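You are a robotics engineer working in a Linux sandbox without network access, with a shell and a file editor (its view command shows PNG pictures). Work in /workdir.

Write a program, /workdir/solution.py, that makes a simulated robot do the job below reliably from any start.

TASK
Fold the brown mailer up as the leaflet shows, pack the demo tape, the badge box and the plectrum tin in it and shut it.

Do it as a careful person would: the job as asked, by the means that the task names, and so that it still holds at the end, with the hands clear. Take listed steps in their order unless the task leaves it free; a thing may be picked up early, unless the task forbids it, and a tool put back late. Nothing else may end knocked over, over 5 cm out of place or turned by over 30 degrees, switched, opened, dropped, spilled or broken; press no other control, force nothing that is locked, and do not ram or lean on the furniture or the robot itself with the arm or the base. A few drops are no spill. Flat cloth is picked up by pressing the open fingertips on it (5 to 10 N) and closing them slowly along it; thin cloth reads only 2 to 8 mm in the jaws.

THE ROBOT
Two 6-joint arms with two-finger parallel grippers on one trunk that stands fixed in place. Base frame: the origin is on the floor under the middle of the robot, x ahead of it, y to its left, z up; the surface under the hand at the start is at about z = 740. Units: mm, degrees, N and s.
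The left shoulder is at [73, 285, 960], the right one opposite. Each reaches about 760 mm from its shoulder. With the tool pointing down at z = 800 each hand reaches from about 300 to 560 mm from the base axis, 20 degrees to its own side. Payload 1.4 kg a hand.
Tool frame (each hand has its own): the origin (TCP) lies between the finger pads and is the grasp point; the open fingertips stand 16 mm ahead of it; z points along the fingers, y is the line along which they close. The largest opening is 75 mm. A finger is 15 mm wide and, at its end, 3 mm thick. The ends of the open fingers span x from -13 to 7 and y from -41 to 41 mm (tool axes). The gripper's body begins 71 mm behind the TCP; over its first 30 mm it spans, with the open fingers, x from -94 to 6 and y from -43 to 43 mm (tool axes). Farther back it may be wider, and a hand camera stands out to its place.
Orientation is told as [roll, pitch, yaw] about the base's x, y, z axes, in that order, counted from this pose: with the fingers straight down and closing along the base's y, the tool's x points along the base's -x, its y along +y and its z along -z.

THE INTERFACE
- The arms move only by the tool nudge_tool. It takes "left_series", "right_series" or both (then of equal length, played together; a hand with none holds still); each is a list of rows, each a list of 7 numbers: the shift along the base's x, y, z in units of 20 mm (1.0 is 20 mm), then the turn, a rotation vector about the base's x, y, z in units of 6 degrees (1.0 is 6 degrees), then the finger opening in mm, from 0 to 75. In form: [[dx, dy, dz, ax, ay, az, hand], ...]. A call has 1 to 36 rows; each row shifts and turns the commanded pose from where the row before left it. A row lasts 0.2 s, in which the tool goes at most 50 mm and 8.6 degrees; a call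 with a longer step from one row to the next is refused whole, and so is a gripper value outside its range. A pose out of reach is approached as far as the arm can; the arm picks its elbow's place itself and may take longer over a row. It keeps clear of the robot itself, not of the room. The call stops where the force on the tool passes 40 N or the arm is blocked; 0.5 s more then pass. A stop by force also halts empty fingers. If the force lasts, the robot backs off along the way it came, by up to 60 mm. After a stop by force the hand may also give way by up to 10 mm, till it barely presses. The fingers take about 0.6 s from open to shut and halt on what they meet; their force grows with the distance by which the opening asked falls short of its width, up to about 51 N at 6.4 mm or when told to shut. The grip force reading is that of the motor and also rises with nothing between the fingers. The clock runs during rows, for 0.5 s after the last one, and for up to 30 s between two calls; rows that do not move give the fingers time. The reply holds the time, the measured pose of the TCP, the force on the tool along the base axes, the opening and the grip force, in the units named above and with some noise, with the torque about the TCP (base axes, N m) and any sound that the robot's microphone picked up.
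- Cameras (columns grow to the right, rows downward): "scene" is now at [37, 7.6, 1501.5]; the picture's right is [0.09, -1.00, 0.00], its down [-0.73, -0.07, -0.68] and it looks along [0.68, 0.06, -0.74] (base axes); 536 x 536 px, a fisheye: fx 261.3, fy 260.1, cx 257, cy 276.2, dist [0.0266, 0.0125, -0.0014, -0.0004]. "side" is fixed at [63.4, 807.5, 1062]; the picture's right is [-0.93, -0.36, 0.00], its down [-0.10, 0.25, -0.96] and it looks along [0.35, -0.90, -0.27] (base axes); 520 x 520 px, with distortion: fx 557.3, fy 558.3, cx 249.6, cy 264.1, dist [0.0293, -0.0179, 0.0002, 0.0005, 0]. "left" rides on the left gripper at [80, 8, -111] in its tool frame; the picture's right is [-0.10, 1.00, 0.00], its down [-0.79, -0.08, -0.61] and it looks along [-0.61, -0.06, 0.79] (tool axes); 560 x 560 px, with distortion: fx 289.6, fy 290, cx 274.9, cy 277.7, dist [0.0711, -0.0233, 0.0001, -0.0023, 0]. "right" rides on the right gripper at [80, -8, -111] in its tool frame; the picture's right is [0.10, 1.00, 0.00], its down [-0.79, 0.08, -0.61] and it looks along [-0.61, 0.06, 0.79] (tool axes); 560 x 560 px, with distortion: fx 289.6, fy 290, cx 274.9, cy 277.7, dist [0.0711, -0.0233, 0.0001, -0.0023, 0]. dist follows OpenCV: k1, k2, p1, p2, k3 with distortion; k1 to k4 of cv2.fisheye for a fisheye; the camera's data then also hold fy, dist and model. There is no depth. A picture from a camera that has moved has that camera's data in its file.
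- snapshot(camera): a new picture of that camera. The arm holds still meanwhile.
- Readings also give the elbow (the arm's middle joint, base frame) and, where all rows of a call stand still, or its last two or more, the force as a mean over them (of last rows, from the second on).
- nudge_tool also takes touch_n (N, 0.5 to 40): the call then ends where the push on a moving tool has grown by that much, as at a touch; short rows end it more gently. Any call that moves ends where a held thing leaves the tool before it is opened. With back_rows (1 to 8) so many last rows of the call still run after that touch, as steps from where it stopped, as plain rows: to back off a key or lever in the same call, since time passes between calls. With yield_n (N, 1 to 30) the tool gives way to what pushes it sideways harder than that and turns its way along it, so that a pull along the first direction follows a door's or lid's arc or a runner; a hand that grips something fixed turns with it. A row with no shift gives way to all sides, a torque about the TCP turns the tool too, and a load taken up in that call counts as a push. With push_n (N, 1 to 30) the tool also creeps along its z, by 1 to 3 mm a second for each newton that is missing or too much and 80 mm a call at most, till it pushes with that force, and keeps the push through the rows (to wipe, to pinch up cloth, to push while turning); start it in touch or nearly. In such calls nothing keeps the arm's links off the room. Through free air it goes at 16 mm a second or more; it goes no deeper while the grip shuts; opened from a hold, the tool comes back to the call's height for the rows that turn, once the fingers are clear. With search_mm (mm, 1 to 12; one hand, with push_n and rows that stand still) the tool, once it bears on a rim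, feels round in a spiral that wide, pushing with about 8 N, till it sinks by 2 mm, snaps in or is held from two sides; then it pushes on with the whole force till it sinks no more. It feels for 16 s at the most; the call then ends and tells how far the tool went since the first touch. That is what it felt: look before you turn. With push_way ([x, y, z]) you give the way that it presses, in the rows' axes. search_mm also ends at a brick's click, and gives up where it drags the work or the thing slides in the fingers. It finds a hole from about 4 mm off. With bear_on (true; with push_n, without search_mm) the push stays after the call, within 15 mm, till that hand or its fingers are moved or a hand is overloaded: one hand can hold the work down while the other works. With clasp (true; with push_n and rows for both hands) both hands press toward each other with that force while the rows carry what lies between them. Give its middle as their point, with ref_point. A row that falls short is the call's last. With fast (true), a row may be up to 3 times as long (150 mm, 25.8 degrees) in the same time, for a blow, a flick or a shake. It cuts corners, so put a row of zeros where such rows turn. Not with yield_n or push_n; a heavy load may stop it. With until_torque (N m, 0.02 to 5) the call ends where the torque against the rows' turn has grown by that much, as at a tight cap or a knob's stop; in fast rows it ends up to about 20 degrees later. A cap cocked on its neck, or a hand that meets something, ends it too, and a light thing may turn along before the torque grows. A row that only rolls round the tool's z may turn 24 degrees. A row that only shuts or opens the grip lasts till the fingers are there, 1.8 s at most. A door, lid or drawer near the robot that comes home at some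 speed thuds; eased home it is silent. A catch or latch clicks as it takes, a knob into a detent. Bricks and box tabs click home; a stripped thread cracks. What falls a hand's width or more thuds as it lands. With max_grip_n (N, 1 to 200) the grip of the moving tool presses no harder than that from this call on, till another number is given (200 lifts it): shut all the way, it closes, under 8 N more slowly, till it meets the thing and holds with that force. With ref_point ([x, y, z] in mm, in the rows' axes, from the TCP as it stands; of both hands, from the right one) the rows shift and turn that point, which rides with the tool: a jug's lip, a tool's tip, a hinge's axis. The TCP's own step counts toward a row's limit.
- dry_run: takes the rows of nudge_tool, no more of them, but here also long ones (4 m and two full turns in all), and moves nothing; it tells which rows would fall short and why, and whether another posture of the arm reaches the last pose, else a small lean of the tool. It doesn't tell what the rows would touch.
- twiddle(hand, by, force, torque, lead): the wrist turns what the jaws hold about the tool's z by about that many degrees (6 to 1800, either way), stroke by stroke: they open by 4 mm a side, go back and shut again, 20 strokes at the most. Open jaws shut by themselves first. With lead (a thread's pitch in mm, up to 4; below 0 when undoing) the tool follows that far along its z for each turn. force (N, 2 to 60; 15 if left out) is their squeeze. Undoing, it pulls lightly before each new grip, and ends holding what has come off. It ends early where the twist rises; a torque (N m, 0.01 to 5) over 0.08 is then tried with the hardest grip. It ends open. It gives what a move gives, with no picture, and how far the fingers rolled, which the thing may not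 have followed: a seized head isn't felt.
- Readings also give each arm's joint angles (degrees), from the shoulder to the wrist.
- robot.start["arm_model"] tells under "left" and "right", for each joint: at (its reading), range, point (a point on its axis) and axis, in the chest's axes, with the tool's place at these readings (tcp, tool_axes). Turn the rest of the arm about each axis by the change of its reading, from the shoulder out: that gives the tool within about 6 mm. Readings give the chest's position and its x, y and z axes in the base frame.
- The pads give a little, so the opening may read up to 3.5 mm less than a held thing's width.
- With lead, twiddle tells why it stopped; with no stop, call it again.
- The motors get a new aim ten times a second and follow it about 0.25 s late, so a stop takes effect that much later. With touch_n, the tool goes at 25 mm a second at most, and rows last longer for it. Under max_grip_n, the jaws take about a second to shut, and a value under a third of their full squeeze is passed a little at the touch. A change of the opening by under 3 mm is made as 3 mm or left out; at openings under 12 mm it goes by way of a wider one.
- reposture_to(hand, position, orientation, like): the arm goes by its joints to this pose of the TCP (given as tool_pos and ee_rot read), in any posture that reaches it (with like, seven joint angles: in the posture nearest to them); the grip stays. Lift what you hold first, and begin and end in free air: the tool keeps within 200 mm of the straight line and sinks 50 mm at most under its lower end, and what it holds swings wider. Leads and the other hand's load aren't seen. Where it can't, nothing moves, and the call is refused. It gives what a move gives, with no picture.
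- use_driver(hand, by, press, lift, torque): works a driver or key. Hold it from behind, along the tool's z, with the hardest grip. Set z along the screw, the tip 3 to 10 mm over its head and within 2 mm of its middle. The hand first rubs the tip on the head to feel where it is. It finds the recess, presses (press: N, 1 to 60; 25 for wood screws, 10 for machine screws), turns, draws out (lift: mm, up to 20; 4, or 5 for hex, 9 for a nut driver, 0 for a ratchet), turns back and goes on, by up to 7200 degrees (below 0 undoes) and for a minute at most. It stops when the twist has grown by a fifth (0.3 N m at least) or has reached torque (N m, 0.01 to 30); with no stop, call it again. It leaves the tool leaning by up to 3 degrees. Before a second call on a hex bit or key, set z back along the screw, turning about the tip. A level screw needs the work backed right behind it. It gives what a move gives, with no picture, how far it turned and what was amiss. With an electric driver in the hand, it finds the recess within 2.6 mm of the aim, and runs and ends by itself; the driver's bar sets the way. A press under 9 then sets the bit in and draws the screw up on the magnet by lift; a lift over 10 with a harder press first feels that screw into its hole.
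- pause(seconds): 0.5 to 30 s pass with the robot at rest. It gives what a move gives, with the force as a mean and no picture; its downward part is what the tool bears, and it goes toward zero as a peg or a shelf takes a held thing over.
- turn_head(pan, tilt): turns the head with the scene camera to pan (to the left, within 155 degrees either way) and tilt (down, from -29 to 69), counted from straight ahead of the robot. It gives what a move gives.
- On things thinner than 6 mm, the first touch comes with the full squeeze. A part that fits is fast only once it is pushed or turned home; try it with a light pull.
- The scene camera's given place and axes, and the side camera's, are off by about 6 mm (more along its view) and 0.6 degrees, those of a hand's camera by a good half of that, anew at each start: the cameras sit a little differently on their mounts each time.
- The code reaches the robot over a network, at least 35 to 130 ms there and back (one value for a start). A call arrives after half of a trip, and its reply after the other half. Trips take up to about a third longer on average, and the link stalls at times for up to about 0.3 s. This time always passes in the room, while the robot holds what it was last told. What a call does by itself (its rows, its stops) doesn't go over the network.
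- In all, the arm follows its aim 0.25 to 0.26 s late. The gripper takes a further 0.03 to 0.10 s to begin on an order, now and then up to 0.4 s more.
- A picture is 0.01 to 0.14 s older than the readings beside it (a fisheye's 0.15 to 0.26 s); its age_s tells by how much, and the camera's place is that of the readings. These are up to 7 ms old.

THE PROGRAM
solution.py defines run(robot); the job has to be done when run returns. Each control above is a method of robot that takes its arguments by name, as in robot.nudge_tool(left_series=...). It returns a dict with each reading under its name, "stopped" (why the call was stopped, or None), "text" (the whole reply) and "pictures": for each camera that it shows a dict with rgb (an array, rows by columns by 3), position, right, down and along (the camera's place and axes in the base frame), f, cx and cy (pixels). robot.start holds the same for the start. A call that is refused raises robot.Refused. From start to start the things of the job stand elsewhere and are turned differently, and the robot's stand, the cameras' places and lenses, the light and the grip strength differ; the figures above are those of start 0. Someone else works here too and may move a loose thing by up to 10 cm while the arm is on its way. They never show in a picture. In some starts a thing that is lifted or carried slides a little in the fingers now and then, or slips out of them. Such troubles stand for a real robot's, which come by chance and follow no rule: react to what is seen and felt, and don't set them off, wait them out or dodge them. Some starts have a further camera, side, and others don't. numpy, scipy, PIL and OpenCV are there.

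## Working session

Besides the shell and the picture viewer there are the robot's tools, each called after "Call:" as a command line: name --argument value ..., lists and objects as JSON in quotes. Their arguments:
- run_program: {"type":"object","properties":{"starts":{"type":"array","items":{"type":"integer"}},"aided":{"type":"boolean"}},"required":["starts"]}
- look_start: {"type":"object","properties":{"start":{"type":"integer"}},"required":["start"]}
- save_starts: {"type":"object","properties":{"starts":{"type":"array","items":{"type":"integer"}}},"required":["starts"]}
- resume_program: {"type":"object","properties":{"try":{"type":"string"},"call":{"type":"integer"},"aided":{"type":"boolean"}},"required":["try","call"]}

Start 0 reads:
clock: 0.0
left_tool_pos: [274.0, 15.6, 953.8]
left_ee_rot: [-0.3, -0.6, -0.2]
left_force: [0.1, 0.1, 0.8]
left_ft_torque: [0.01, 0.02, -0.01]
left_width: 75.0
left_grip_force: 0.1
left_joint angles: [47.9, 24.5, 0.0, 80.6, 74.4, 90.3, 47.7]
left_elbow: [147.1, 204.0, 1200.0]
right_tool_pos: [278.1, -278.5, 998.5]
right_ee_rot: [0.5, -0.1, 0.0]
right_force: [0.4, -0.1, -0.3]
right_ft_torque: [-0.01, -0.03, 0.0]
right_width: 75.0
right_grip_force: 0.1
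right_joint angles: [4.4, -2.0, 0.0, 102.3, 79.5, 89.5, 4.4]
right_elbow: [71.0, -298.7, 1224.0]
chest position: [0.2, 0.1, 959.8]
chest axes: [[1.0, 0.0, 0.0], [0.0, 1.0, 0.0], [0.0, 0.0, 1.0]]
head pan, tilt: [5.2, 47.3]
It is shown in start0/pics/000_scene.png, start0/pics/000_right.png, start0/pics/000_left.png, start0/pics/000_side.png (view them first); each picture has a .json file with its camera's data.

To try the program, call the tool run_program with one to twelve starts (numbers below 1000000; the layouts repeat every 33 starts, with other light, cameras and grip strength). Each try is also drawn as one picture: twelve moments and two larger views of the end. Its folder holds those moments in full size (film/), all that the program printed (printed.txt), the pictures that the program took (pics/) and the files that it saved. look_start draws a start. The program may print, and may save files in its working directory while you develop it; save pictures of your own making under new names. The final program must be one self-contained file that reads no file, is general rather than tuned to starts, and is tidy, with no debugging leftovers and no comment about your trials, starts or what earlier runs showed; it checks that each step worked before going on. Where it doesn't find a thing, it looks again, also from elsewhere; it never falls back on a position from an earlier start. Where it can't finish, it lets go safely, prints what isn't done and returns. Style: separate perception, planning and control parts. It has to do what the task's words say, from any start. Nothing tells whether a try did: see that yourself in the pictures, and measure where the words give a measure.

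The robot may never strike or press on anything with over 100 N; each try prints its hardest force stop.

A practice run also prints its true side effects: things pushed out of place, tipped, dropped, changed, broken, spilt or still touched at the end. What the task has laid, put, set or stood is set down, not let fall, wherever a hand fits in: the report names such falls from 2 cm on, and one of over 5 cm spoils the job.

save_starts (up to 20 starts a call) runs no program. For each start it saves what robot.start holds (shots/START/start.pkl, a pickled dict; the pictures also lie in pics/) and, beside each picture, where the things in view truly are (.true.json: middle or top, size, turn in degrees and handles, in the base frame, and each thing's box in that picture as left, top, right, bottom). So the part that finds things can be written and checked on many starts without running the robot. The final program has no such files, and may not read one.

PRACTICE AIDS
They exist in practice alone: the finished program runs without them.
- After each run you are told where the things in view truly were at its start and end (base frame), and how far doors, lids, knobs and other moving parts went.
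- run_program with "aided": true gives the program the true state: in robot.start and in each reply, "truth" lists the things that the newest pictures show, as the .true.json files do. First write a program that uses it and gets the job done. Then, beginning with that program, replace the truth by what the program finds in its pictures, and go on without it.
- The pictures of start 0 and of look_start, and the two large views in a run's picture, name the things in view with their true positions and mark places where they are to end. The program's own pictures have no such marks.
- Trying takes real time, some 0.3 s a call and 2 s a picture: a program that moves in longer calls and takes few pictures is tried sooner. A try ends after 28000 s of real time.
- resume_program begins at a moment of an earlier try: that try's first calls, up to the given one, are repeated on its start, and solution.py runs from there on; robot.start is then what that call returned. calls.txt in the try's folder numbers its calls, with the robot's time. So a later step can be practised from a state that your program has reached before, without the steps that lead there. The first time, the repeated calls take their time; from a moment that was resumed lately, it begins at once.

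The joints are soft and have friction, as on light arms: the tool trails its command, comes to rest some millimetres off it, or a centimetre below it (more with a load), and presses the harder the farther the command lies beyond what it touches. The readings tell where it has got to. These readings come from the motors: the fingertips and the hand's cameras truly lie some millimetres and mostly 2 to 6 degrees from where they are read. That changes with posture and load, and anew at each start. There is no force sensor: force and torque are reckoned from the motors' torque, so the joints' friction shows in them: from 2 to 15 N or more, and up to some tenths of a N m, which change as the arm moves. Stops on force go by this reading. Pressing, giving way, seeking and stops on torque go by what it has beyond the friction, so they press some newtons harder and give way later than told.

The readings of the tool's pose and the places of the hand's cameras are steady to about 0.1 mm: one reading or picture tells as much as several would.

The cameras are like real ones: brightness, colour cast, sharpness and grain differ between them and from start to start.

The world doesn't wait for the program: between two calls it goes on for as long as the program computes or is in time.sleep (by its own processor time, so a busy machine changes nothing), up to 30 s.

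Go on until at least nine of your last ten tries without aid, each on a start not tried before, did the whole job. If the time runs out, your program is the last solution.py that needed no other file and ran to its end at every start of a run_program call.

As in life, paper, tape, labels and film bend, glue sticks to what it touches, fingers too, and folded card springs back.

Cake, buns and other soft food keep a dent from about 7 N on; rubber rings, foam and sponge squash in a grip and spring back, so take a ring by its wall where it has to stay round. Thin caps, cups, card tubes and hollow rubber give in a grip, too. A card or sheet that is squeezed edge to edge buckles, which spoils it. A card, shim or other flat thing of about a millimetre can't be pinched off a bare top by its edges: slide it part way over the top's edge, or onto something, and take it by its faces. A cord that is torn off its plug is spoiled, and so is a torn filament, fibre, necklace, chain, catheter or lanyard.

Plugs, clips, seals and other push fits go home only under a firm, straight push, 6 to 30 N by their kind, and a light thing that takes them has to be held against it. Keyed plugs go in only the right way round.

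```bash
cd /workdir; ls -laR . | head -50; cat start0/pics/*.json; nproc; free -g; python3 --version
```

```text
.:
total 16
drwxr-xr-x  4 agent agent 4096 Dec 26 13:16 .
drwxr-xr-x 22 root  root  4096 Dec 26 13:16 ..
drwxr-xr-x  2 agent agent 4096 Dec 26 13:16 pics
drwxr-xr-x  3 agent agent 4096 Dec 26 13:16 start0

./pics:
total 8
drwxr-xr-x 2 agent agent 4096 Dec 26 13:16 .
drwxr-xr-x 4 agent agent 4096 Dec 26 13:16 ..

./start0:
total 12
drwxr-xr-x 3 agent agent 4096 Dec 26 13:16 .
drwxr-xr-x 4 agent agent 4096 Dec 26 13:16 ..
drwxr-xr-x 2 agent agent 4096 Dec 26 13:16 pics

./start0/pics:
total 1440
drwxr-xr-x 2 agent agent   4096 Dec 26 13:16 .
drwxr-xr-x 3 agent agent   4096 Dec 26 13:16 ..
-rw-r--r-- 1 agent agent    275 Jan  1  1970 000_left.json
-rw-r--r-- 1 agent agent 329847 Jan  1  1970 000_left.png
-rw-r--r-- 1 agent agent    274 Jan  1  1970 000_right.json
-rw-r--r-- 1 agent agent 362710 Jan  1  1970 000_right.png
-rw-r--r-- 1 agent agent    270 Jan  1  1970 000_scene.json
-rw-r--r-- 1 agent agent 429763 Jan  1  1970 000_scene.png
-rw-r--r-- 1 agent agent    272 Jan  1  1970 000_side.json
-rw-r--r-- 1 agent agent 321900 Jan  1  1970 000_side.png
{"position": [192.5, 24.5, 1064.3], "right": [0.1019, 0.9948, -0.004], "down": [0.7802, -0.0774, 0.6206], "along": [0.6171, -0.0663, -0.7841], "f": 289.6, "cx": 274.9, "cy": 277.7, "fy": 290.0, "dist": [0.0711, -0.0233, 0.0001, -0.0023, 0], "model": "radial", "age_s": 0.027}{"position": [197.5, -287.0, 1109.2], "right": [-0.098, 0.9951, 0.0071], "down": [0.7857, 0.073, 0.6142], "along": [0.6107, 0.0658, -0.7891], "f": 289.6, "cx": 274.9, "cy": 277.7, "fy": 290.0, "dist": [0.0711, -0.0233, 0.0001, -0.0023, 0], "model": "radial", "age_s": 0.037}{"position": [37.0, 7.6, 1501.5], "right": [0.0906, -0.9959, 0.0], "down":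 [-0.7321, -0.0666, -0.6779], "along": [0.6752, 0.0614, -0.7351], "f": 261.3, "cx": 257.0, "cy": 276.2, "fy": 260.1, "dist": [0.0266, 0.0125, -0.0014, -0.0004], "model": "fisheye", "age_s": 0.166}{"position": [63.4, 807.5, 1062.0], "right": [-0.9333, -0.3592, 0.0], "down": [-0.0956, 0.2483, -0.964], "along": [0.3463, -0.8996, -0.2661], "f": 557.3, "cx": 249.6, "cy": 264.1, "fy": 558.3, "dist": [0.0293, -0.0179, 0.0002, 0.0005, 0], "model": "radial", "age_s": 0.03}2
               total        used        free      shared  buff/cache   available
Mem:               3           0           3           0           0           3
Swap:              0           0           0
Python 3.13.15
```

View /workdir/start0/pics/000_scene.png

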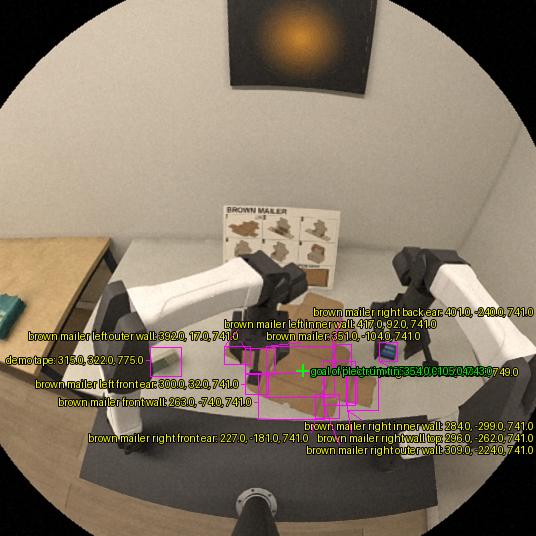

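View /workdir/start0/pics/000_right.png

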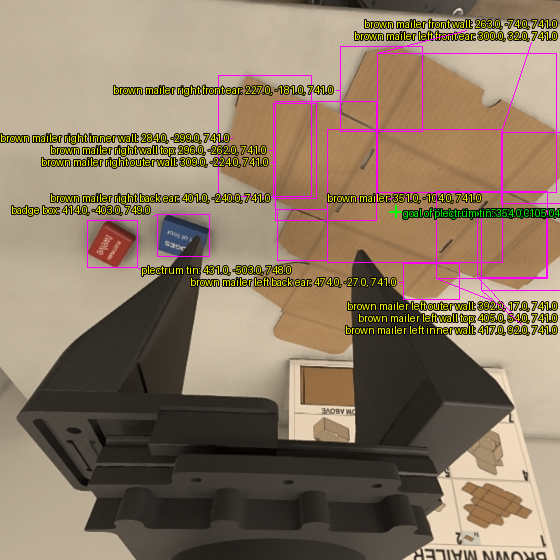

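View /workdir/start0/pics/000_left.png

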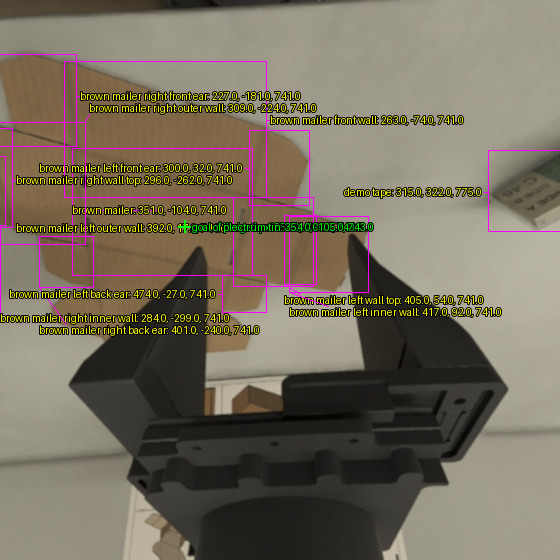

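View /workdir/start0/pics/000_side.png

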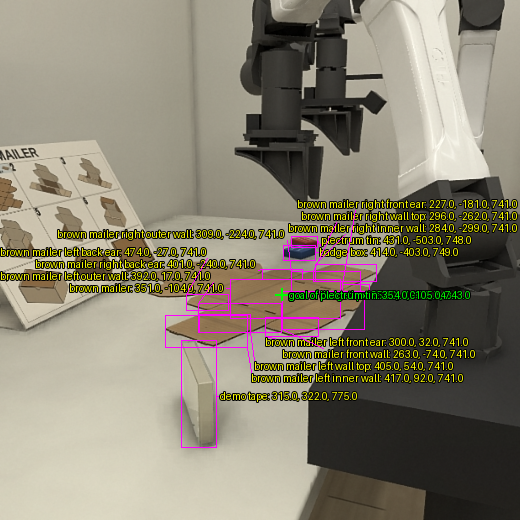

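Call:
save_starts --starts '[0,1,2,3,4,5,6,7,8,9,10,11,12,13,14,15,16,17,18,19]'

```text
shots/0: start.pkl, pics/000_scene.true.json, pics/000_right.true.json, pics/000_left.true.json, pics/000_side.true.json
shots/1: start.pkl, pics/000_scene.true.json, pics/000_right.true.json, pics/000_left.true.json, pics/000_side.true.json
shots/2: start.pkl, pics/000_scene.true.json, pics/000_right.true.json, pics/000_left.true.json, pics/000_side.true.json
shots/3: start.pkl, pics/000_scene.true.json, pics/000_right.true.json, pics/000_left.true.json, pics/000_side.true.json
shots/4: start.pkl, pics/000_scene.true.json, pics/000_right.true.json, pics/000_left.true.json, pics/000_side.true.json
shots/5: start.pkl, pics/000_scene.true.json, pics/000_right.true.json, pics/000_left.true.json, pics/000_side.true.json
shots/6: start.pkl, pics/000_scene.true.json, pics/000_right.true.json, pics/000_left.true.json, pics/000_side.true.json
shots/7: start.pkl, pics/000_scene.true.json, pics/000_right.true.json, pics/000_left.true.json, pics/000_side.true.json
shots/8: start.pkl, pics/000_scene.true.json, pics/000_right.true.json, pics/000_left.true.json, pics/000_side.true.json
shots/9: start.pkl, pics/000_scene.true.json, pics/000_right.true.json, pics/000_left.true.json, pics/000_side.true.json
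shots/10: start.pkl, pics/000_scene.true.json, pics/000_right.true.json, pics/000_left.true.json, pics/000_side.true.json
shots/11: start.pkl, pics/000_scene.true.json, pics/000_right.true.json, pics/000_left.true.json, pics/000_side.true.json
shots/12: start.pkl, pics/000_scene.true.json, pics/000_right.true.json, pics/000_left.true.json, pics/000_side.true.json
shots/13: start.pkl, pics/000_scene.true.json, pics/000_right.true.json, pics/000_left.true.json, pics/000_side.true.json
shots/14: start.pkl, pics/000_scene.true.json, pics/000_right.true.json, pics/000_left.true.json, pics/000_side.true.json
shots/15: start.pkl, pics/000_scene.true.json, pics/000_right.true.json, pics/000_left.true.json, pics/000_side.true.json
shots/16: start.pkl, pics/000_scene.true.json, pics/000_right.true.json, pics/000_left.true.json, pics/000_side.true.json
shots/17: start.pkl, pics/000_scene.true.json, pics/000_right.true.json, pics/000_left.true.json, pics/000_side.true.json
shots/18: start.pkl, pics/000_scene.true.json, pics/000_right.true.json, pics/000_left.true.json, pics/000_side.true.json
shots/19: start.pkl, pics/000_scene.true.json, pics/000_right.true.json, pics/000_left.true.json, pics/000_side.true.json
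```

Call:
save_starts --starts '[20,21,22,23,24,25,26,27,28,29,30,31,32]'

```text
shots/20: start.pkl, pics/000_scene.true.json, pics/000_right.true.json, pics/000_left.true.json, pics/000_side.true.json
shots/21: start.pkl, pics/000_scene.true.json, pics/000_right.true.json, pics/000_left.true.json, pics/000_side.true.json
shots/22: start.pkl, pics/000_scene.true.json, pics/000_right.true.json, pics/000_left.true.json, pics/000_side.true.json
shots/23: start.pkl, pics/000_scene.true.json, pics/000_right.true.json, pics/000_left.true.json, pics/000_side.true.json
shots/24: start.pkl, pics/000_scene.true.json, pics/000_right.true.json, pics/000_left.true.json, pics/000_side.true.json
shots/25: start.pkl, pics/000_scene.true.json, pics/000_right.true.json, pics/000_left.true.json, pics/000_side.true.json
shots/26: start.pkl, pics/000_scene.true.json, pics/000_right.true.json, pics/000_left.true.json, pics/000_side.true.json
shots/27: start.pkl, pics/000_scene.true.json, pics/000_right.true.json, pics/000_left.true.json, pics/000_side.true.json
shots/28: start.pkl, pics/000_scene.true.json, pics/000_right.true.json, pics/000_left.true.json, pics/000_side.true.json
shots/29: start.pkl, pics/000_scene.true.json, pics/000_right.true.json, pics/000_left.true.json, pics/000_side.true.json
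shots/30: start.pkl, pics/000_scene.true.json, pics/000_right.true.json, pics/000_left.true.json, pics/000_side.true.json
shots/31: start.pkl, pics/000_scene.true.json, pics/000_right.true.json, pics/000_left.true.json, pics/000_side.true.json
shots/32: start.pkl, pics/000_scene.true.json, pics/000_right.true.json, pics/000_left.true.json, pics/000_side.true.json
```

```bash
cd /workdir; ls shots/0 shots/0/pics; python3 -c "
import json
for t in json.load(open('shots/0/pics/000_scene.true.json')) if isinstance(json.load(open('shots/0/pics/000_scene.true.json')),list) else [json.load(open('shots/0/pics/000_scene.true.json'))]: print(t)
import pickle
s=pickle.load(open('shots/0/start.pkl','rb'))
for k,v in s.items():
    if k!='pictures': print(k,v)
print({k:{a:b for a,b in v.items() if a!='rgb'} for k,v in s['pictures'].items()})
"; pip list 2>/dev/null
```

```text
shots/0:
pics
start.pkl

shots/0/pics:
000_left.json
000_left.png
000_left.true.json
000_right.json
000_right.png
000_right.true.json
000_scene.json
000_scene.png
000_scene.true.json
000_side.json
000_side.png
000_side.true.json
{'time_s': 0.0, 'things': [{'name': 'brown mailer', 'centre': [351.0, -104.0, 741.0], 'size': [181.0, 113.0, 3.0], 'yaw': -109.0, 'tilt': 0, 'foot_top_z': [740.0, 743.0], 'box': [266, 346, 334, 397]}, {'name': 'demo tape', 'centre': [315.0, 322.0, 775.0], 'size': [110.0, 17.0, 70.0], 'yaw': -53.0, 'tilt': 0, 'foot_top_z': [740.0, 810.0], 'box': [150, 347, 181, 376]}, {'name': 'brown mailer inside', 'top': [354.0, -105.0, 743.0], 'size': [137.0, 86.0], 'yaw': -109.0}, {'name': 'badge box', 'centre': [414.0, -403.0, 749.0], 'size': [58.0, 50.0, 18.0], 'yaw': -108.0, 'tilt': 0, 'foot_top_z': [740.0, 758.0], 'box': [379, 342, 397, 361]}, {'name': 'plectrum tin', 'centre': [431.0, -503.0,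 748.0], 'size': [62.0, 42.0, 17.0], 'yaw': -37.0, 'tilt': 0, 'foot_top_z': [740.0, 757.0]}, {'name': 'brown mailer left front ear', 'centre': [300.0, 32.0, 741.0], 'handles': [[310.0, 49.0, 741.0]], 'moves': 'turns', 'axis': [0.95, -0.32, 0.0], 'pivot': [290.0, 9.0, 741.0], 'now': -0.0, 'shut_open': [90.0, 0.0], 'box': [245, 373, 268, 394]}, {'name': 'brown mailer front wall', 'centre': [263.0, -74.0, 741.0], 'moves': 'turns', 'axis': [0.32, 0.95, 0.0], 'pivot': [297.0, -86.0, 741.0], 'now': 0.0, 'shut_open': [90.0, 0.0], 'box': [258, 373, 324, 419]}, {'name': 'brown mailer left outer wall', 'centre': [392.0, 17.0, 741.0], 'moves': 'turns', 'axis': [0.95, -0.32, 0.0], 'pivot': [380.0, -18.0, 741.0], 'now': -0.0, 'shut_open': [90.0, 0.0], 'box': [245, 348, 275, 374]}, {'name': 'brown mailer left wall top', 'centre': [405.0, 54.0, 741.0], 'moves': 'turns', 'axis': [0.95, -0.32, 0.0], 'pivot': [404.0, 51.0, 741.0], 'now': 0.0, 'shut_open': [90.0, 0.0]}, {'name': 'brown mailer right inner wall', 'centre': [284.0, -299.0, 741.0], 'handles': [[274.0, -326.0, 741.0]], 'moves': 'turns', 'axis': [-0.95, 0.32, 0.0], 'pivot': [295.0, -265.0, 741.0], 'now': 0.0, 'shut_open': [90.0, 0.0], 'box': [347, 369, 378, 410]}, {'name': 'brown mailer right wall top', 'centre': [296.0, -262.0, 741.0], 'moves': 'turns', 'axis': [-0.95, 0.32, 0.0], 'pivot': [297.0, -259.0, 741.0], 'now': 0.0, 'shut_open': [90.0, 0.0], 'box': [346, 371, 357, 402]}, {'name': 'brown mailer left inner wall', 'centre': [417.0, 92.0, 741.0], 'handles': [[427.0, 118.0, 741.0]], 'moves': 'turns', 'axis': [0.95, -0.32, 0.0], 'pivot': [406.0, 58.0, 741.0], 'now': 0.0, 'shut_open': [90.0, 0.0], 'box': [224, 346, 250, 364]}, {'name': 'brown mailer right outer wall', 'centre': [309.0, -224.0, 741.0], 'moves': 'turns', 'axis':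 [-0.95, 0.32, 0.0], 'pivot': [321.0, -190.0, 741.0], 'now': -0.0, 'shut_open': [90.0, 0.0], 'box': [323, 361, 355, 405]}, {'name': 'brown mailer right front ear', 'centre': [227.0, -181.0, 741.0], 'handles': [[225.0, -200.0, 741.0]], 'moves': 'turns', 'axis': [-0.95, 0.32, 0.0], 'pivot': [234.0, -156.0, 741.0], 'now': -0.0, 'shut_open': [90.0, 0.0], 'box': [315, 394, 339, 418]}, {'name': 'brown mailer right back ear', 'centre': [401.0, -240.0, 741.0], 'handles': [[391.0, -257.0, 741.0]], 'moves': 'turns', 'axis': [-0.95, 0.32, 0.0], 'pivot': [411.0, -217.0, 741.0], 'now': 0.0, 'shut_open': [90.0, 0.0], 'box': [332, 344, 351, 367]}, {'name': 'brown mailer left back ear', 'centre': [474.0, -27.0, 741.0], 'handles': [[476.0, -8.0, 741.0]], 'moves': 'turns', 'axis': [0.95, -0.32, 0.0], 'pivot': [468.0, -52.0, 741.0], 'now': 0.0, 'shut_open': [90.0, 0.0]}]}
stopped None
text clock: 0.0
left_tool_pos: [274.0, 15.6, 953.8]
left_ee_rot: [-0.3, -0.6, -0.2]
left_force: [0.1, 0.1, 0.8]
left_ft_torque: [0.01, 0.02, -0.01]
left_width: 75.0
left_grip_force: 0.1
left_joint angles: [47.9, 24.5, 0.0, 80.6, 74.4, 90.3, 47.7]
left_elbow: [147.1, 204.0, 1200.0]
right_tool_pos: [278.1, -278.5, 998.5]
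right_ee_rot: [0.5, -0.1, 0.0]
right_force: [0.4, -0.1, -0.3]
right_ft_torque: [-0.01, -0.03, 0.0]
right_width: 75.0
right_grip_force: 0.1
right_joint angles: [4.4, -2.0, 0.0, 102.3, 79.5, 89.5, 4.4]
right_elbow: [71.0, -298.7, 1224.0]
chest position: [0.2, 0.1, 959.8]
chest axes: [[1.0, 0.0, 0.0], [0.0, 1.0, 0.0], [0.0, 0.0, 1.0]]
head pan, tilt: [5.2, 47.3]
clock 0.0
left_tool_pos [274.0, 15.6, 953.8]
left_ee_rot [-0.3, -0.6, -0.2]
left_force [0.1, 0.1, 0.8]
left_ft_torque [0.01, 0.02, -0.01]
left_width 75.0
left_grip_force 0.1
left_joint angles [47.9, 24.5, 0.0, 80.6, 74.4, 90.3, 47.7]
left_elbow [147.1, 204.0, 1200.0]
right_tool_pos [278.1, -278.5, 998.5]
right_ee_rot [0.5, -0.1, 0.0]
right_force [0.4, -0.1, -0.3]
right_ft_torque [-0.01, -0.03, 0.0]
right_width 75.0
right_grip_force 0.1
right_joint angles [4.4, -2.0, 0.0, 102.3, 79.5, 89.5, 4.4]
right_elbow [71.0, -298.7, 1224.0]
chest position [0.2, 0.1, 959.8]
chest axes [[1.0, 0.0, 0.0], [0.0, 1.0, 0.0], [0.0, 0.0, 1.0]]
head pan, tilt [5.2, 47.3]
arm_model {'left': {'at': [47.93, 24.49, 0.0, 80.57, 74.35, 90.27, 47.69], 'range': [[-148.0, 173.0], [-88.0, 118.0], [0.0, 0.0], [2.0, 175.0], [-88.0, 88.0], [2.0, 178.0], [-118.0, 118.0]], 'point': [[60.0, 300.0, -40.9], [73.4, 285.1, 0.0], [73.4, 285.1, 0.0], [146.7, 203.9, 240.2], [315.7, 16.7, 234.5], [342.7, -13.1, 160.9], [316.6, 16.0, 125.2]], 'axis': [[0.0, 0.0, -1.0], [0.7423, 0.6701, 0.0], [0.0, 0.0, 0.0], [0.7423, 0.6701, 0.0], [0.7423, 0.6701, 0.0], [0.6701, -0.7422, 0.0102], [-0.0103, 0.0044, 0.9999]], 'slides': [False, False, False, False, False, False, False], 'tcp': [273.9, 15.6, -6.2], 'tool_axes': [[-0.9999, 0.004, -0.0103], [0.0041, 1.0, -0.0044], [0.0103, -0.0044, -0.9999]]}, 'right': {'at': [4.44, -1.99, 0.0, 102.35, 79.5, 89.55, 4.39], 'range': [[-148.0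, 173.0], [-88.0, 118.0], [0.0, 0.0], [2.0, 175.0], [-88.0, 88.0], [2.0, 178.0], [-118.0, 118.0]], 'point': [[60.0, -300.0, -40.9], [79.9, -298.4, 0.0], [79.9, -298.4, 0.0], [70.8, -299.1, 263.8], [321.8, -279.7, 278.8], [361.4, -276.6, 204.9], [322.1, -279.4, 169.5]], 'axis': [[0.0, 0.0, 1.0], [-0.0774, 0.997, 0.0], [0.0, 0.0, 0.0], [-0.0774, 0.997, 0.0], [-0.0774, 0.997, 0.0], [-0.997, -0.0774, -0.0025], [0.0019, 0.008, -1.0]], 'slides': [False, False, False, False, False, False, False], 'tcp': [278.3, -278.4, 38.5], 'tool_axes': [[-1.0, -0.0007, -0.0019], [-0.0008, 1.0, 0.008], [0.0019, 0.008, -1.0]]}}
{'scene': {'position': array([  37. ,    7.6, 1501.5]), 'right': array([ 0.0906, -0.9959,  0.    ]), 'down': array([-0.7321, -0.0666, -0.6779]), 'along': array([ 0.6752,  0.0614, -0.7351]), 'f': 261.3, 'cx': 257.0, 'cy': 276.2, 'fy': 260.1, 'dist': array([ 0.0266,  0.0125, -0.0014, -0.0004]), 'model': 'fisheye', 'age_s': 0.166}, 'right': {'position': array([ 197.5, -287. , 1109.2]), 'right': array([-0.098 ,  0.9951,  0.0071]), 'down': array([0.7857, 0.073 , 0.6142]), 'along': array([ 0.6107,  0.0658, -0.7891]), 'f': 289.6, 'cx': 274.9, 'cy': 277.7, 'fy': 290.0, 'dist': array([ 0.0711, -0.0233,  0.0001, -0.0023,  0.    ]), 'model': 'radial', 'age_s': 0.037}, 'left': {'position': array([ 192.5,   24.5, 1064.3]), 'right': array([ 0.1019,  0.9948, -0.004 ]), 'down': array([ 0.7802, -0.0774,  0.6206]), 'along': array([ 0.6171, -0.0663, -0.7841]), 'f': 289.6, 'cx': 274.9, 'cy': 277.7, 'fy': 290.0, 'dist': array([ 0.0711, -0.0233,  0.0001, -0.0023,  0.    ]), 'model': 'radial', 'age_s': 0.027}, 'side': {'position': array([  63.4,  807.5, 1062. ]), 'right': array([-0.9333, -0.3592,  0.    ]), 'down': array([-0.0956,  0.2483, -0.964 ]), 'along': array([ 0.3463, -0.8996, -0.2661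]), 'f': 557.3, 'cx': 249.6, 'cy': 264.1, 'fy': 558.3, 'dist': array([ 0.0293, -0.0179,  0.0002,  0.0005,  0.    ]), 'model': 'radial', 'age_s': 0.03}}
```

```bash
cd /workdir; mkdir -p tools tmp; cat > tools/summ.py <<'E'
import json,glob,pickle
import numpy as np
for s in range(33):
    T={}
    for c in ['scene','left','right','side']:
        try:
            for t in json.load(open(f'shots/{s}/pics/000_{c}.true.json'))['things']: T[t['name']]=t
        except FileNotFoundError: pass
    st=pickle.load(open(f'shots/{s}/start.pkl','rb'))
    o=f'{s:2d} '
    for n in ['brown mailer','demo tape','badge box','plectrum tin']:
        if n in T: t=T[n]; o+=f"| {t['centre']} {t['size']} {t['yaw']} ".replace('.0','')
        else: o+='| --- '
    print(o, st['chest position'], 'side' in st['pictures'],[n for n in T if not n.startswith('brown') and n not in ['demo tape','badge box','plectrum tin']])
    if s<3: print([n for n in T])
E
python3 tools/summ.py; python3 -c "
import numpy, scipy, cv2, PIL; print(numpy.__version__, scipy.__version__, cv2.__version__, PIL.__version__)
import importlib
for m in ['mujoco','matplotlib','numba','torch','sklearn','skimage']:
    try: importlib.import_module(m); print(m,'yes')
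    except Exception as e: print(m,'no')
"; which gcc g++
```

```text
 0 | [351, -104, 741] [181, 113, 3] -109 | [315, 322, 775] [110, 17, 70] -53 | [414, -403, 749] [58, 50, 18] -108 | [431, -503, 748] [62, 42, 17] -37  [0.2, 0.1, 959.8] True []
['brown mailer', 'demo tape', 'brown mailer inside', 'badge box', 'plectrum tin', 'brown mailer left front ear', 'brown mailer front wall', 'brown mailer left outer wall', 'brown mailer left wall top', 'brown mailer right inner wall', 'brown mailer right wall top', 'brown mailer left inner wall', 'brown mailer right outer wall', 'brown mailer right front ear', 'brown mailer right back ear', 'brown mailer left back ear']
 1 | [424, 29, 741] [181, 113, 3] 52 | [439, 297, 775] [110, 17, 70] -47 | [295, -312, 749] [58, 50, 18] 138 | [546, -347, 748] [62, 42, 17] 52  [-0.0, -0.0, 960.0] True []
['brown mailer', 'demo tape', 'brown mailer inside', 'badge box', 'plectrum tin', 'brown mailer left inner wall', 'brown mailer left wall top', 'brown mailer left front ear', 'brown mailer left outer wall', 'brown mailer left back ear', 'brown mailer right lid wing', 'brown mailer front wall', 'brown mailer tuck flap', 'brown mailer left lid wing', 'brown mailer back wall', 'brown mailer lid']
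 2 | [305, -168, 741] [181, 113, 3] -119 | [292, 231, 775] [110, 17, 70] -52 | [287, -526, 749] [58, 50, 18] 32 | [479, -536, 748] [62, 42, 17] 40  [-0.0, 0.0, 960.0] True []
['brown mailer', 'demo tape', 'brown mailer inside', 'badge box', 'plectrum tin', 'brown mailer left front ear', 'brown mailer left outer wall', 'brown mailer left wall top', 'brown mailer left inner wall', 'brown mailer front wall', 'brown mailer right back ear', 'brown mailer right wall top', 'brown mailer right outer wall', 'brown mailer right inner wall', 'brown mailer left back ear', 'brown mailer right lid wing']
 3 | [338, -43, 741] [181, 113, 3] -92 | [496, 245, 775] [110, 17, 70] -115 | [417, -446, 749] [58, 50, 18] 152 | [428, -288, 748] [62, 42, 17] 144  [0.1, -0.2, 960.1] True []
 4 | [448, -73, 741] [181, 113, 3] 111 | [440, 376, 775] [110, 17, 70] -56 | [223, -347, 749] [58, 50, 18] 157 | [409, -310, 748] [62, 42, 17] -97  [0.1, 0.0, 960.2] True []
 5 | [392, -114, 741] [181, 113, 3] -111 | [472, 291, 775] [110, 17, 70] -86 | [475, -306, 749] [58, 50, 18] 123 | [487, -443, 748] [62, 42, 17] -3  [-0.0, -0.0, 959.9] True []
 6 | [420, 97, 741] [181, 113, 3] -114 | [488, 415, 775] [110, 17, 70] -113 | [318, -329, 749] [58, 50, 18] -169 | [438, -154, 748] [62, 42, 17] 125  [-0.1, 0.1, 959.9] True []
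 7 | [419, 142, 741] [181, 113, 3] -132 | [341, 376, 775] [110, 17, 70] -97 | [549, -192, 749] [58, 50, 18] 79 | [415, -286, 748] [62, 42, 17] 51  [-0.1, 0.0, 960.0] True []
 8 | [359, 60, 741] [181, 113, 3] -91 | [398, 386, 775] [110, 17, 70] -100 | [272, -245, 749] [58, 50, 18] 69 | [244, -351, 748] [62, 42, 17] 52  [-0.1, -0.0, 960.0] True []
 9 | [491, 159, 741] [181, 113, 3] 178 | [420, 445, 775] [110, 17, 70] -78 | [504, -325, 749] [58, 50, 18] 2 | [303, -123, 748] [62, 42, 17] -79  [0.1, -0.1, 960.1] True []
10 | [260, 15, 741] [181, 113, 3] -89 | [422, 324, 775] [110, 17, 70] -79 | [454, -234, 749] [58, 50, 18] -63 | [213, -385, 748] [62, 42, 17] 77  [0.1, 0.1, 959.9] True []
11 | [341, -173, 741] [181, 113, 3] 95 | [460, 161, 775] [110, 17, 70] -81 | [316, -474, 749] [58, 50, 18] -58 | [439, -566, 748] [62, 42, 17] 1  [0.1, -0.0, 960.1] True []
12 | [475, -1, 741] [181, 113, 3] 163 | [356, 215, 775] [110, 17, 70] -83 | [373, -391, 749] [58, 50, 18] -104 | [585, -425, 748] [62, 42, 17] 106  [0.1, -0.3, 959.9] True []
13 | [408, 77, 741] [181, 113, 3] 6 | [469, 474, 775] [110, 17, 70] -79 | [336, -187, 749] [58, 50, 18] -54 | [514, -131, 748] [62, 42, 17] -92  [-0.0, -0.1, 959.9] True []
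14 | [441, -41, 741] [181, 113, 3] 156 | [320, 246, 775] [110, 17, 70] -92 | [595, -288, 749] [58, 50, 18] 109 | [410, -418, 748] [62, 42, 17] -73  [-0.1, 0.1, 960.2] True []
15 | [402, 8, 741] [181, 113, 3] -106 | [538, 387, 775] [110, 17, 70] -91 | [587, -323, 749] [58, 50, 18] -105 | [456, -254, 748] [62, 42, 17] 50  [-0.1, 0.1, 959.8] True []
16 | [477, 11, 741] [181, 113, 3] -143 | [419, 324, 775] [110, 17, 70] -64 | [328, -456, 749] [58, 50, 18] -21 | [347, -257, 748] [62, 42, 17] 55  [0.0, 0.1, 960.1] True []
17 | [453, 12, 741] [181, 113, 3] -163 | [421, 356, 775] [110, 17, 70] -58 | [322, -183, 749] [58, 50, 18] 43 | [550, -342, 748] [62, 42, 17] -107  [-0.1, -0.1, 960.1] True []
18 | [469, 50, 741] [181, 113, 3] -23 | [420, 395, 775] [110, 17, 70] -78 | [347, -252, 749] [58, 50, 18] -80 | [527, -235, 748] [62, 42, 17] 46  [-0.0, -0.0, 960.1] True []
19 | [475, -191, 741] [181, 113, 3] -32 | [486, 314, 775] [110, 17, 70] -103 | [400, -389, 749] [58, 50, 18] 74 | [659, -475, 748] [62, 42, 17] 25  [0.3, 0.0, 959.8] True []
20 | [483, -103, 741] [181, 113, 3] 92 | [487, 357, 775] [110, 17, 70] -109 | [274, -334, 749] [58, 50, 18] -122 | [373, -411, 748] [62, 42, 17] -139  [-0.1, 0.1, 960.0] True []
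21 | [340, 2, 741] [181, 113, 3] -103 | [452, 256, 775] [110, 17, 70] -68 | [449, -215, 749] [58, 50, 18] -70 | [525, -346, 748] [62, 42, 17] -16  [0.0, -0.0, 959.9] True []
22 | [387, -36, 741] [181, 113, 3] -126 | [404, 284, 775] [110, 17, 70] -107 | [303, -313, 749] [58, 50, 18] -133 | [455, -330, 748] [62, 42, 17] 22  [-0.0, 0.2, 960.1] True []
23 | [392, 71, 741] [181, 113, 3] -122 | [460, 353, 775] [110, 17, 70] -105 | [294, -349, 749] [58, 50, 18] -82 | [237, -252, 748] [62, 42, 17] -140  [0.1, -0.1, 959.9] True []
24 | [375, -11, 741] [181, 113, 3] -93 | [527, 198, 775] [110, 17, 70] -108 | [365, -383, 749] [58, 50, 18] 19 | [608, -230, 748] [62, 42, 17] 92  [-0.1, -0.1, 960.0] True []
25 | [440, 27, 741] [181, 113, 3] -48 | [471, 370, 775] [110, 17, 70] -91 | [550, -248, 749] [58, 50, 18] -151 | [439, -346, 748] [62, 42, 17] 109  [-0.1, 0.1, 959.9] True []
26 | [325, -2, 741] [181, 113, 3] -42 | [333, 431, 775] [110, 17, 70] -89 | [252, -240, 749] [58, 50, 18] 19 | [536, -248, 748] [62, 42, 17] -59  [0.1, -0.0, 960.0] True []
27 | [381, -120, 741] [181, 113, 3] -113 | [394, 293, 775] [110, 17, 70] -104 | [386, -530, 749] [58, 50, 18] 6 | [445, -375, 748] [62, 42, 17] 95  [0.1, -0.1, 960.0] True []
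28 | [275, -23, 741] [181, 113, 3] -101 | [333, 278, 775] [110, 17, 70] -95 | [290, -343, 749] [58, 50, 18] -31 | [635, -273, 748] [62, 42, 17] -30  [-0.1, -0.2, 959.9] True []
29 | [498, 76, 741] [181, 113, 3] -29 | [306, 341, 775] [110, 17, 70] -87 | [437, -159, 749] [58, 50, 18] 112 | [558, -236, 748] [62, 42, 17] -75  [0.0, -0.1, 959.9] True []
30 | [302, 21, 741] [181, 113, 3] -56 | [454, 337, 775] [110, 17, 70] -40 | [261, -300, 749] [58, 50, 18] 160 | [359, -360, 748] [62, 42, 17] 34  [0.1, -0.1, 959.9] True []
31 | [425, -23, 741] [181, 113, 3] -86 | [535, 317, 775] [110, 17, 70] -55 | [358, -341, 749] [58, 50, 18] 90 | [563, -209, 748] [62, 42, 17] 96  [0.0, -0.1, 959.8] True []
32 | [345, -134, 741] [181, 113, 3] -171 | [282, 204, 775] [110, 17, 70] -56 | [186, -470, 749] [58, 50, 18] 175 | [405, -522, 748] [62, 42, 17] -153  [0.1, -0.0, 959.9] True []
2.3.5 1.16.1 4.12.0 12.3.0
mujoco yes
matplotlib no
numba no
torch no
sklearn no
skimage nowhich: no gcc in (/usr/local/sbin:/usr/local/bin:/usr/sbin:/usr/bin:/sbin:/bin)
which: no g++ in (/usr/local/sbin:/usr/local/bin:/usr/sbin:/usr/bin:/sbin:/bin)
```

```bash
cd /workdir; python3 -c "
import cv2,numpy as np
ims=[]
for s in range(12):
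    im=cv2.imread(f'shots/{s}/pics/000_scene.png'); 
    ims.append(cv2.resize(im[150:470,60:480],None,fx=1.15,fy=1.15))
cv2.imwrite('tmp/m.png',np.vstack([np.hstack(ims[i:i+3]) for i in range(0,12,3)]))
"
```

```text
(no output)
```

View /workdir/tmp/m.png

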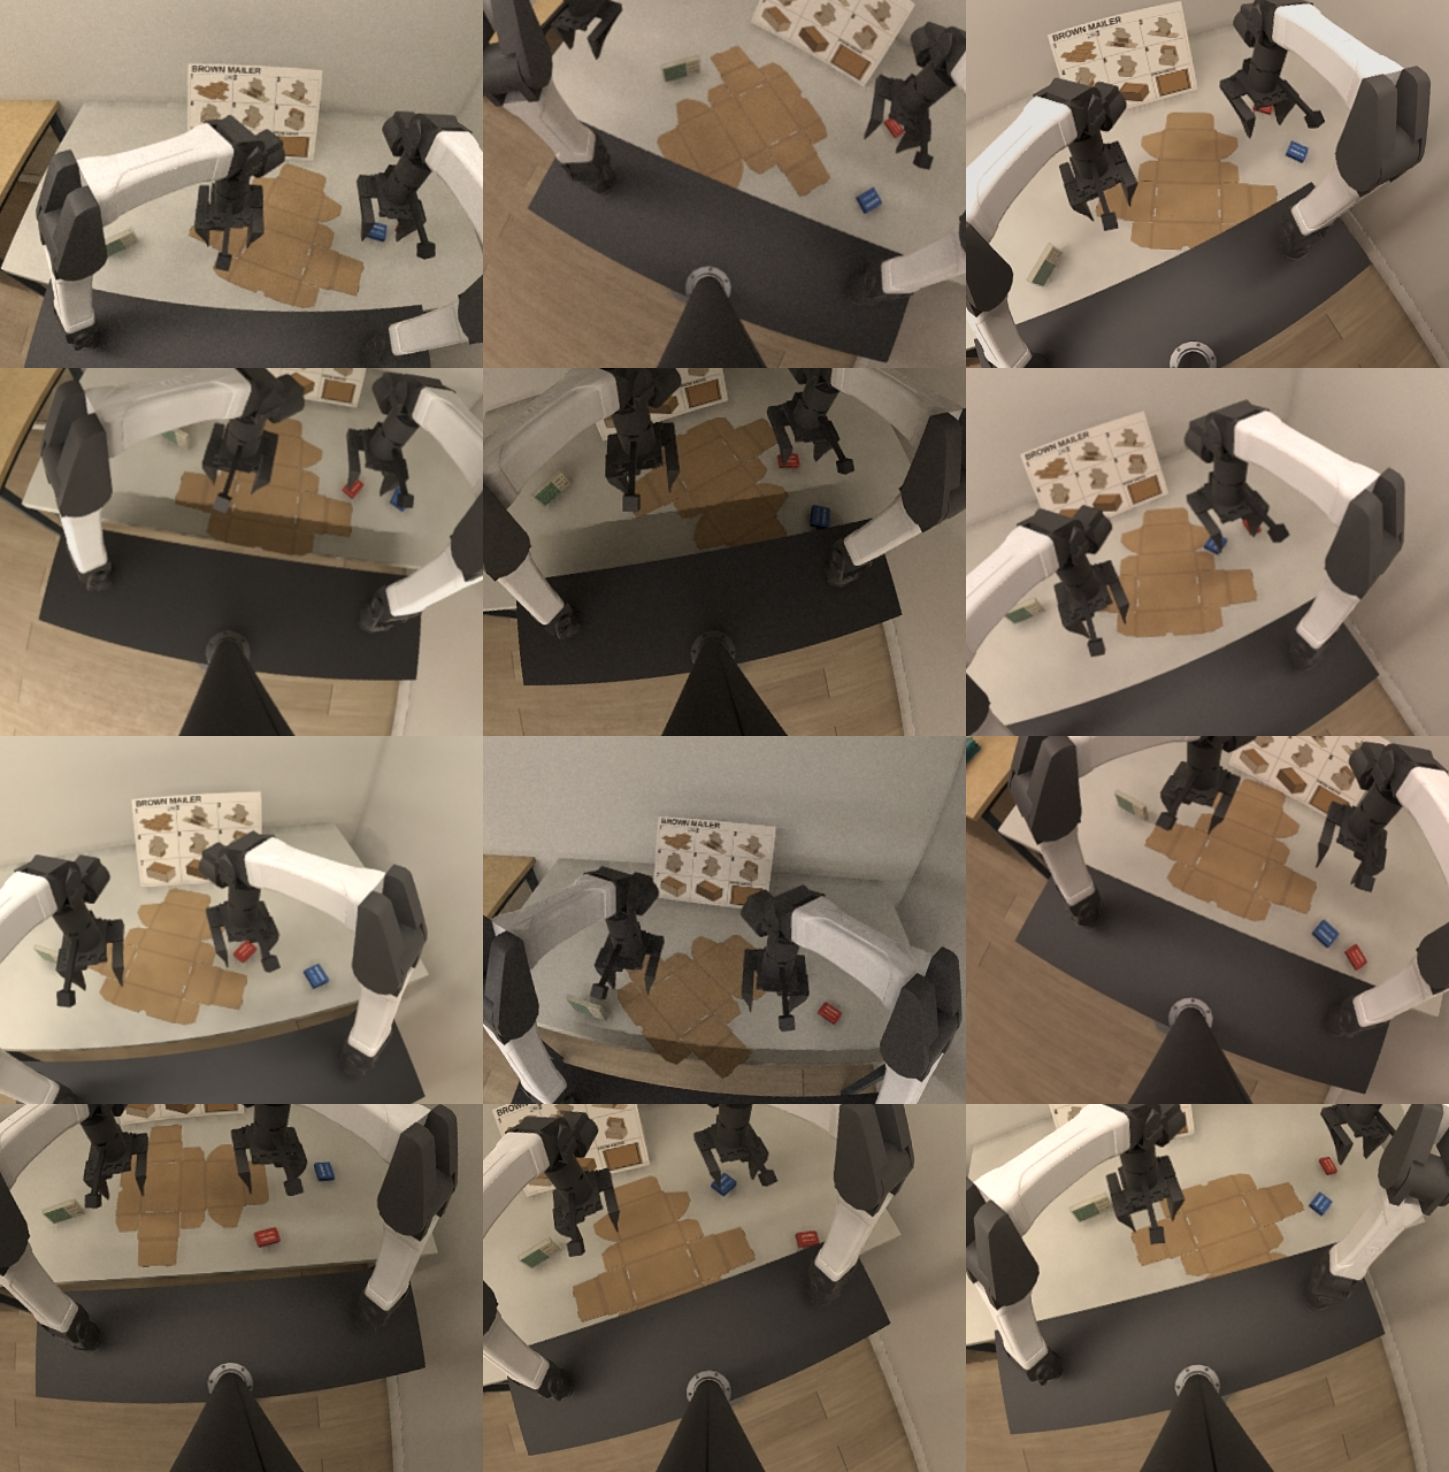

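```bash
cd /workdir; python3 -c "
import json
for s in [0,1,6]:
  T={}
  for c in ['scene','left','right','side']:
    try:
        for t in json.load(open(f'shots/{s}/pics/000_{c}.true.json'))['things']: T[t['name']]=t
    except: pass
  import numpy as np
  m=T['brown mailer']; c=np.array(m['centre']); a=np.radians(m['yaw']); R=np.array([[np.cos(a),np.sin(a),0],[-np.sin(a),np.cos(a),0],[0,0,1]])
  print(s,m)
  for n,t in T.items():
    if 'pivot' in t:
      print('%-32s'%n[13:], 'c',(R@(t['centre']-c)).round(0),'piv',(R@(t['pivot']-c)).round(0),'ax',(R@t['axis']).round(1),[ (R@(h-c)).round(0) for h in t.get('handles',[])], t['shut_open'])
    elif 'inside' in n: print(n,t,(R@(t['top']-c)).round(0))
"
cat > solution.py <<'E'
import numpy as np
from scipy.spatial.transform import Rotation as Rot
R0=np.diag([-1.,1,-1])
def pose(r,h):
    return np.array(r[h+'_tool_pos']), Rot.from_euler('xyz',r[h+'_ee_rot'],degrees=True).as_matrix()@R0
def go(robot,r,h,p,R,w=75):
    p0,Rr=pose(r,h)
    rv=np.degrees(Rot.from_matrix(R@Rr.T).as_rotvec()); d=np.array(p)-p0
    n=int(max(np.linalg.norm(d)/30,np.linalg.norm(rv)/7))+1
    rows=[[*(d/20/n),*(rv/6/n),w]]*n
    r=robot.nudge_tool(**{h+'_series':rows})
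    print(r['text'], list(r['pictures']))
    return r
def run(robot):
    r=robot.start
    Ry=lambda a: Rot.from_euler('y',a,degrees=True).as_matrix()
    Rz=lambda a: Rot.from_euler('z',a,degrees=True).as_matrix()
    r=go(robot,r,'right',[250,-450,1000],R0)
    r=go(robot,r,'left',[470,-60,930],Rz(-20)@Ry(-10)@R0)
    robot.snapshot(camera='left')
    r=go(robot,r,'left',[520,-100,860],Rz(-20)@Ry(-20)@R0)
    robot.snapshot(camera='left')
    r=go(robot,r,'left',[330,-80,900],Rz(-20)@Ry(25)@R0)
    robot.snapshot(camera='left')
    r=go(robot,r,'left',[250,400,1000],R0)
    robot.snapshot(camera='scene')
    robot.snapshot(camera='side')
E
```

```text
0 {'name': 'brown mailer', 'centre': [351.0, -104.0, 741.0], 'size': [181.0, 113.0, 3.0], 'yaw': -109.0, 'tilt': 0, 'foot_top_z': [740.0, 743.0], 'box': [230, 279, 340, 318]}
brown mailer inside {'name': 'brown mailer inside', 'top': [354.0, -105.0, 743.0], 'size': [137.0, 86.0], 'yaw': -109.0} [-0.  3.  2.]
left front ear                   c [-112.  -92.    0.] piv [-87. -94.   0.] ax [-0.  1.  0.] [array([-131.,  -89.,    0.])] [90.0, 0.0]
front wall                       c [  0. -93.   0.] piv [  1. -57.   0.] ax [-1. -0.  0.] [] [90.0, 0.0]
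left outer wall                  c [-128.   -1.    0.] piv [-91.  -1.   0.] ax [-0.  1.  0.] [] [90.0, 0.0]
left wall top                    c [-167.   -0.    0.] piv [-164.   -0.    0.] ax [-0.  1.  0.] [] [90.0, 0.0]
right inner wall                 c [206.   0.   0.] piv [170.  -1.   0.] ax [ 0. -1.  0.] [array([235.,  -1.,   0.])] [90.0, 0.0]
right wall top                   c [167.  -1.   0.] piv [164.  -1.   0.] ax [ 0. -1.  0.] [] [90.0, 0.0]
left inner wall                  c [-207.   -1.    0.] piv [-171.   -1.    0.] ax [-0.  1.  0.] [array([-235.,   -0.,    0.])] [90.0, 0.0]
right outer wall                 c [127.  -1.   0.] piv [91. -0.  0.] ax [ 0. -1.  0.] [] [90.0, 0.0]
right front ear                  c [113. -92.   0.] piv [ 87. -94.   0.] ax [ 0. -1.  0.] [array([132., -88.,   0.])] [90.0, 0.0]
right back ear                   c [112.  92.   0.] piv [87. 94.  0.] ax [ 0. -1.  0.] [array([132.,  88.,   0.])] [90.0, 0.0]
left back ear                    c [-113.   91.    0.] piv [-87.  94.   0.] ax [-0.  1.  0.] [array([-131.,   87.,    0.])] [90.0, 0.0]
1 {'name': 'brown mailer', 'centre': [424.0, 29.0, 741.0], 'size': [181.0, 113.0, 3.0], 'yaw': 52.0, 'tilt': 0, 'foot_top_z': [740.0, 743.0], 'box': [184, 298, 293, 365]}
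brown mailer inside {'name': 'brown mailer inside', 'top': [421.0, 31.0, 743.0], 'size': [137.0, 86.0], 'yaw': 52.0} [-0.  4.  2.]
left inner wall                  c [-207.    1.    0.] piv [-171.    1.    0.] ax [0. 1. 0.] [array([-236.,    1.,    0.])] [90.0, 0.0]
left wall top                    c [-168.    1.    0.] piv [-164.    0.    0.] ax [0. 1. 0.] [] [90.0, 0.0]
left front ear                   c [-114.  -91.    0.] piv [-88. -93.   0.] ax [0. 1. 0.] [array([-133.,  -87.,    0.])] [90.0, 0.0]
left outer wall                  c [-128.    0.    0.] piv [-91.  -0.   0.] ax [0. 1. 0.] [] [90.0, 0.0]
left back ear                    c [-113.   92.    0.] piv [-87.  94.   0.] ax [0. 1. 0.] [array([-132.,   88.,    0.])] [90.0, 0.0]
right lid wing                   c [107. 183.   0.] piv [ 80. 182.   0.] ax [-0. -1.  0.] [array([136., 194.,   0.])] [90.0, 0.0]
front wall                       c [ -1. -93.   0.] piv [ -1. -57.   0.] ax [-1.  0.  0.] [] [90.0, 0.0]
tuck flap                        c [  1. 271.   0.] piv [  1. 239.   0.] ax [ 1. -0.  0.] [array([  2., 297.,   0.])] [90.0, 0.0]
left lid wing                    c [-106.  184.    0.] piv [-79. 183.   0.] ax [0. 1. 0.] [array([-134.,  195.,    0.])] [90.0, 0.0]
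back wall                        c [-0. 93.  0.] piv [ 0. 56.  0.] ax [ 1. -0.  0.] [] [90.0, 0.0]
lid                              c [  1. 184.   0.] piv [  0. 130.   0.] ax [ 1. -0.  0.] [] [90.0, 0.0]
6 {'name': 'brown mailer', 'centre': [420.0, 97.0, 741.0], 'size': [181.0, 113.0, 3.0], 'yaw': -114.0, 'tilt': 0, 'foot_top_z': [740.0, 743.0], 'box': [196, 298, 322, 366]}
brown mailer inside {'name': 'brown mailer inside', 'top': [423.0, 95.0, 743.0], 'size': [137.0, 86.0], 'yaw': -114.0} [1. 4. 2.]
right inner wall                 c [207.  -2.   0.] piv [170.  -2.   0.] ax [-0. -1.  0.] [array([235.,  -2.,   0.])] [90.0, 0.0]
right wall top                   c [168.  -1.   0.] piv [164.  -2.   0.] ax [-0. -1.  0.] [] [90.0, 0.0]
right outer wall                 c [128.  -1.   0.] piv [91. -1.  0.] ax [-0. -1.  0.] [] [90.0, 0.0]
front wall                       c [ -0. -93.   0.] piv [  0. -57.   0.] ax [-1.  0.  0.] [] [90.0, 0.0]
right front ear                  c [112. -92.   0.] piv [ 87. -95.   0.] ax [-0. -1.  0.] [array([132., -89.,   0.])] [90.0, 0.0]
right back ear                   c [113.  91.   0.] piv [88. 93.  0.] ax [-0. -1.  0.] [array([132.,  86.,   0.])] [90.0, 0.0]
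left front ear                   c [-112.  -92.    0.] piv [-87. -94.   0.] ax [0. 1. 0.] [array([-132.,  -87.,    0.])] [90.0, 0.0]
left outer wall                  c [-127.    0.    0.] piv [-91.   0.   0.] ax [0. 1. 0.] [] [90.0, 0.0]
right lid wing                   c [108. 183.   0.] piv [ 81. 182.   0.] ax [-0. -1.  0.] [array([137., 194.,   0.])] [90.0, 0.0]
left wall top                    c [-167.   -0.    0.] piv [-163.    1.    0.] ax [0. 1. 0.] [] [90.0, 0.0]
back wall                        c [ 1. 92.  0.] piv [ 0. 56.  0.] ax [ 1. -0.  0.] [] [90.0, 0.0]
```

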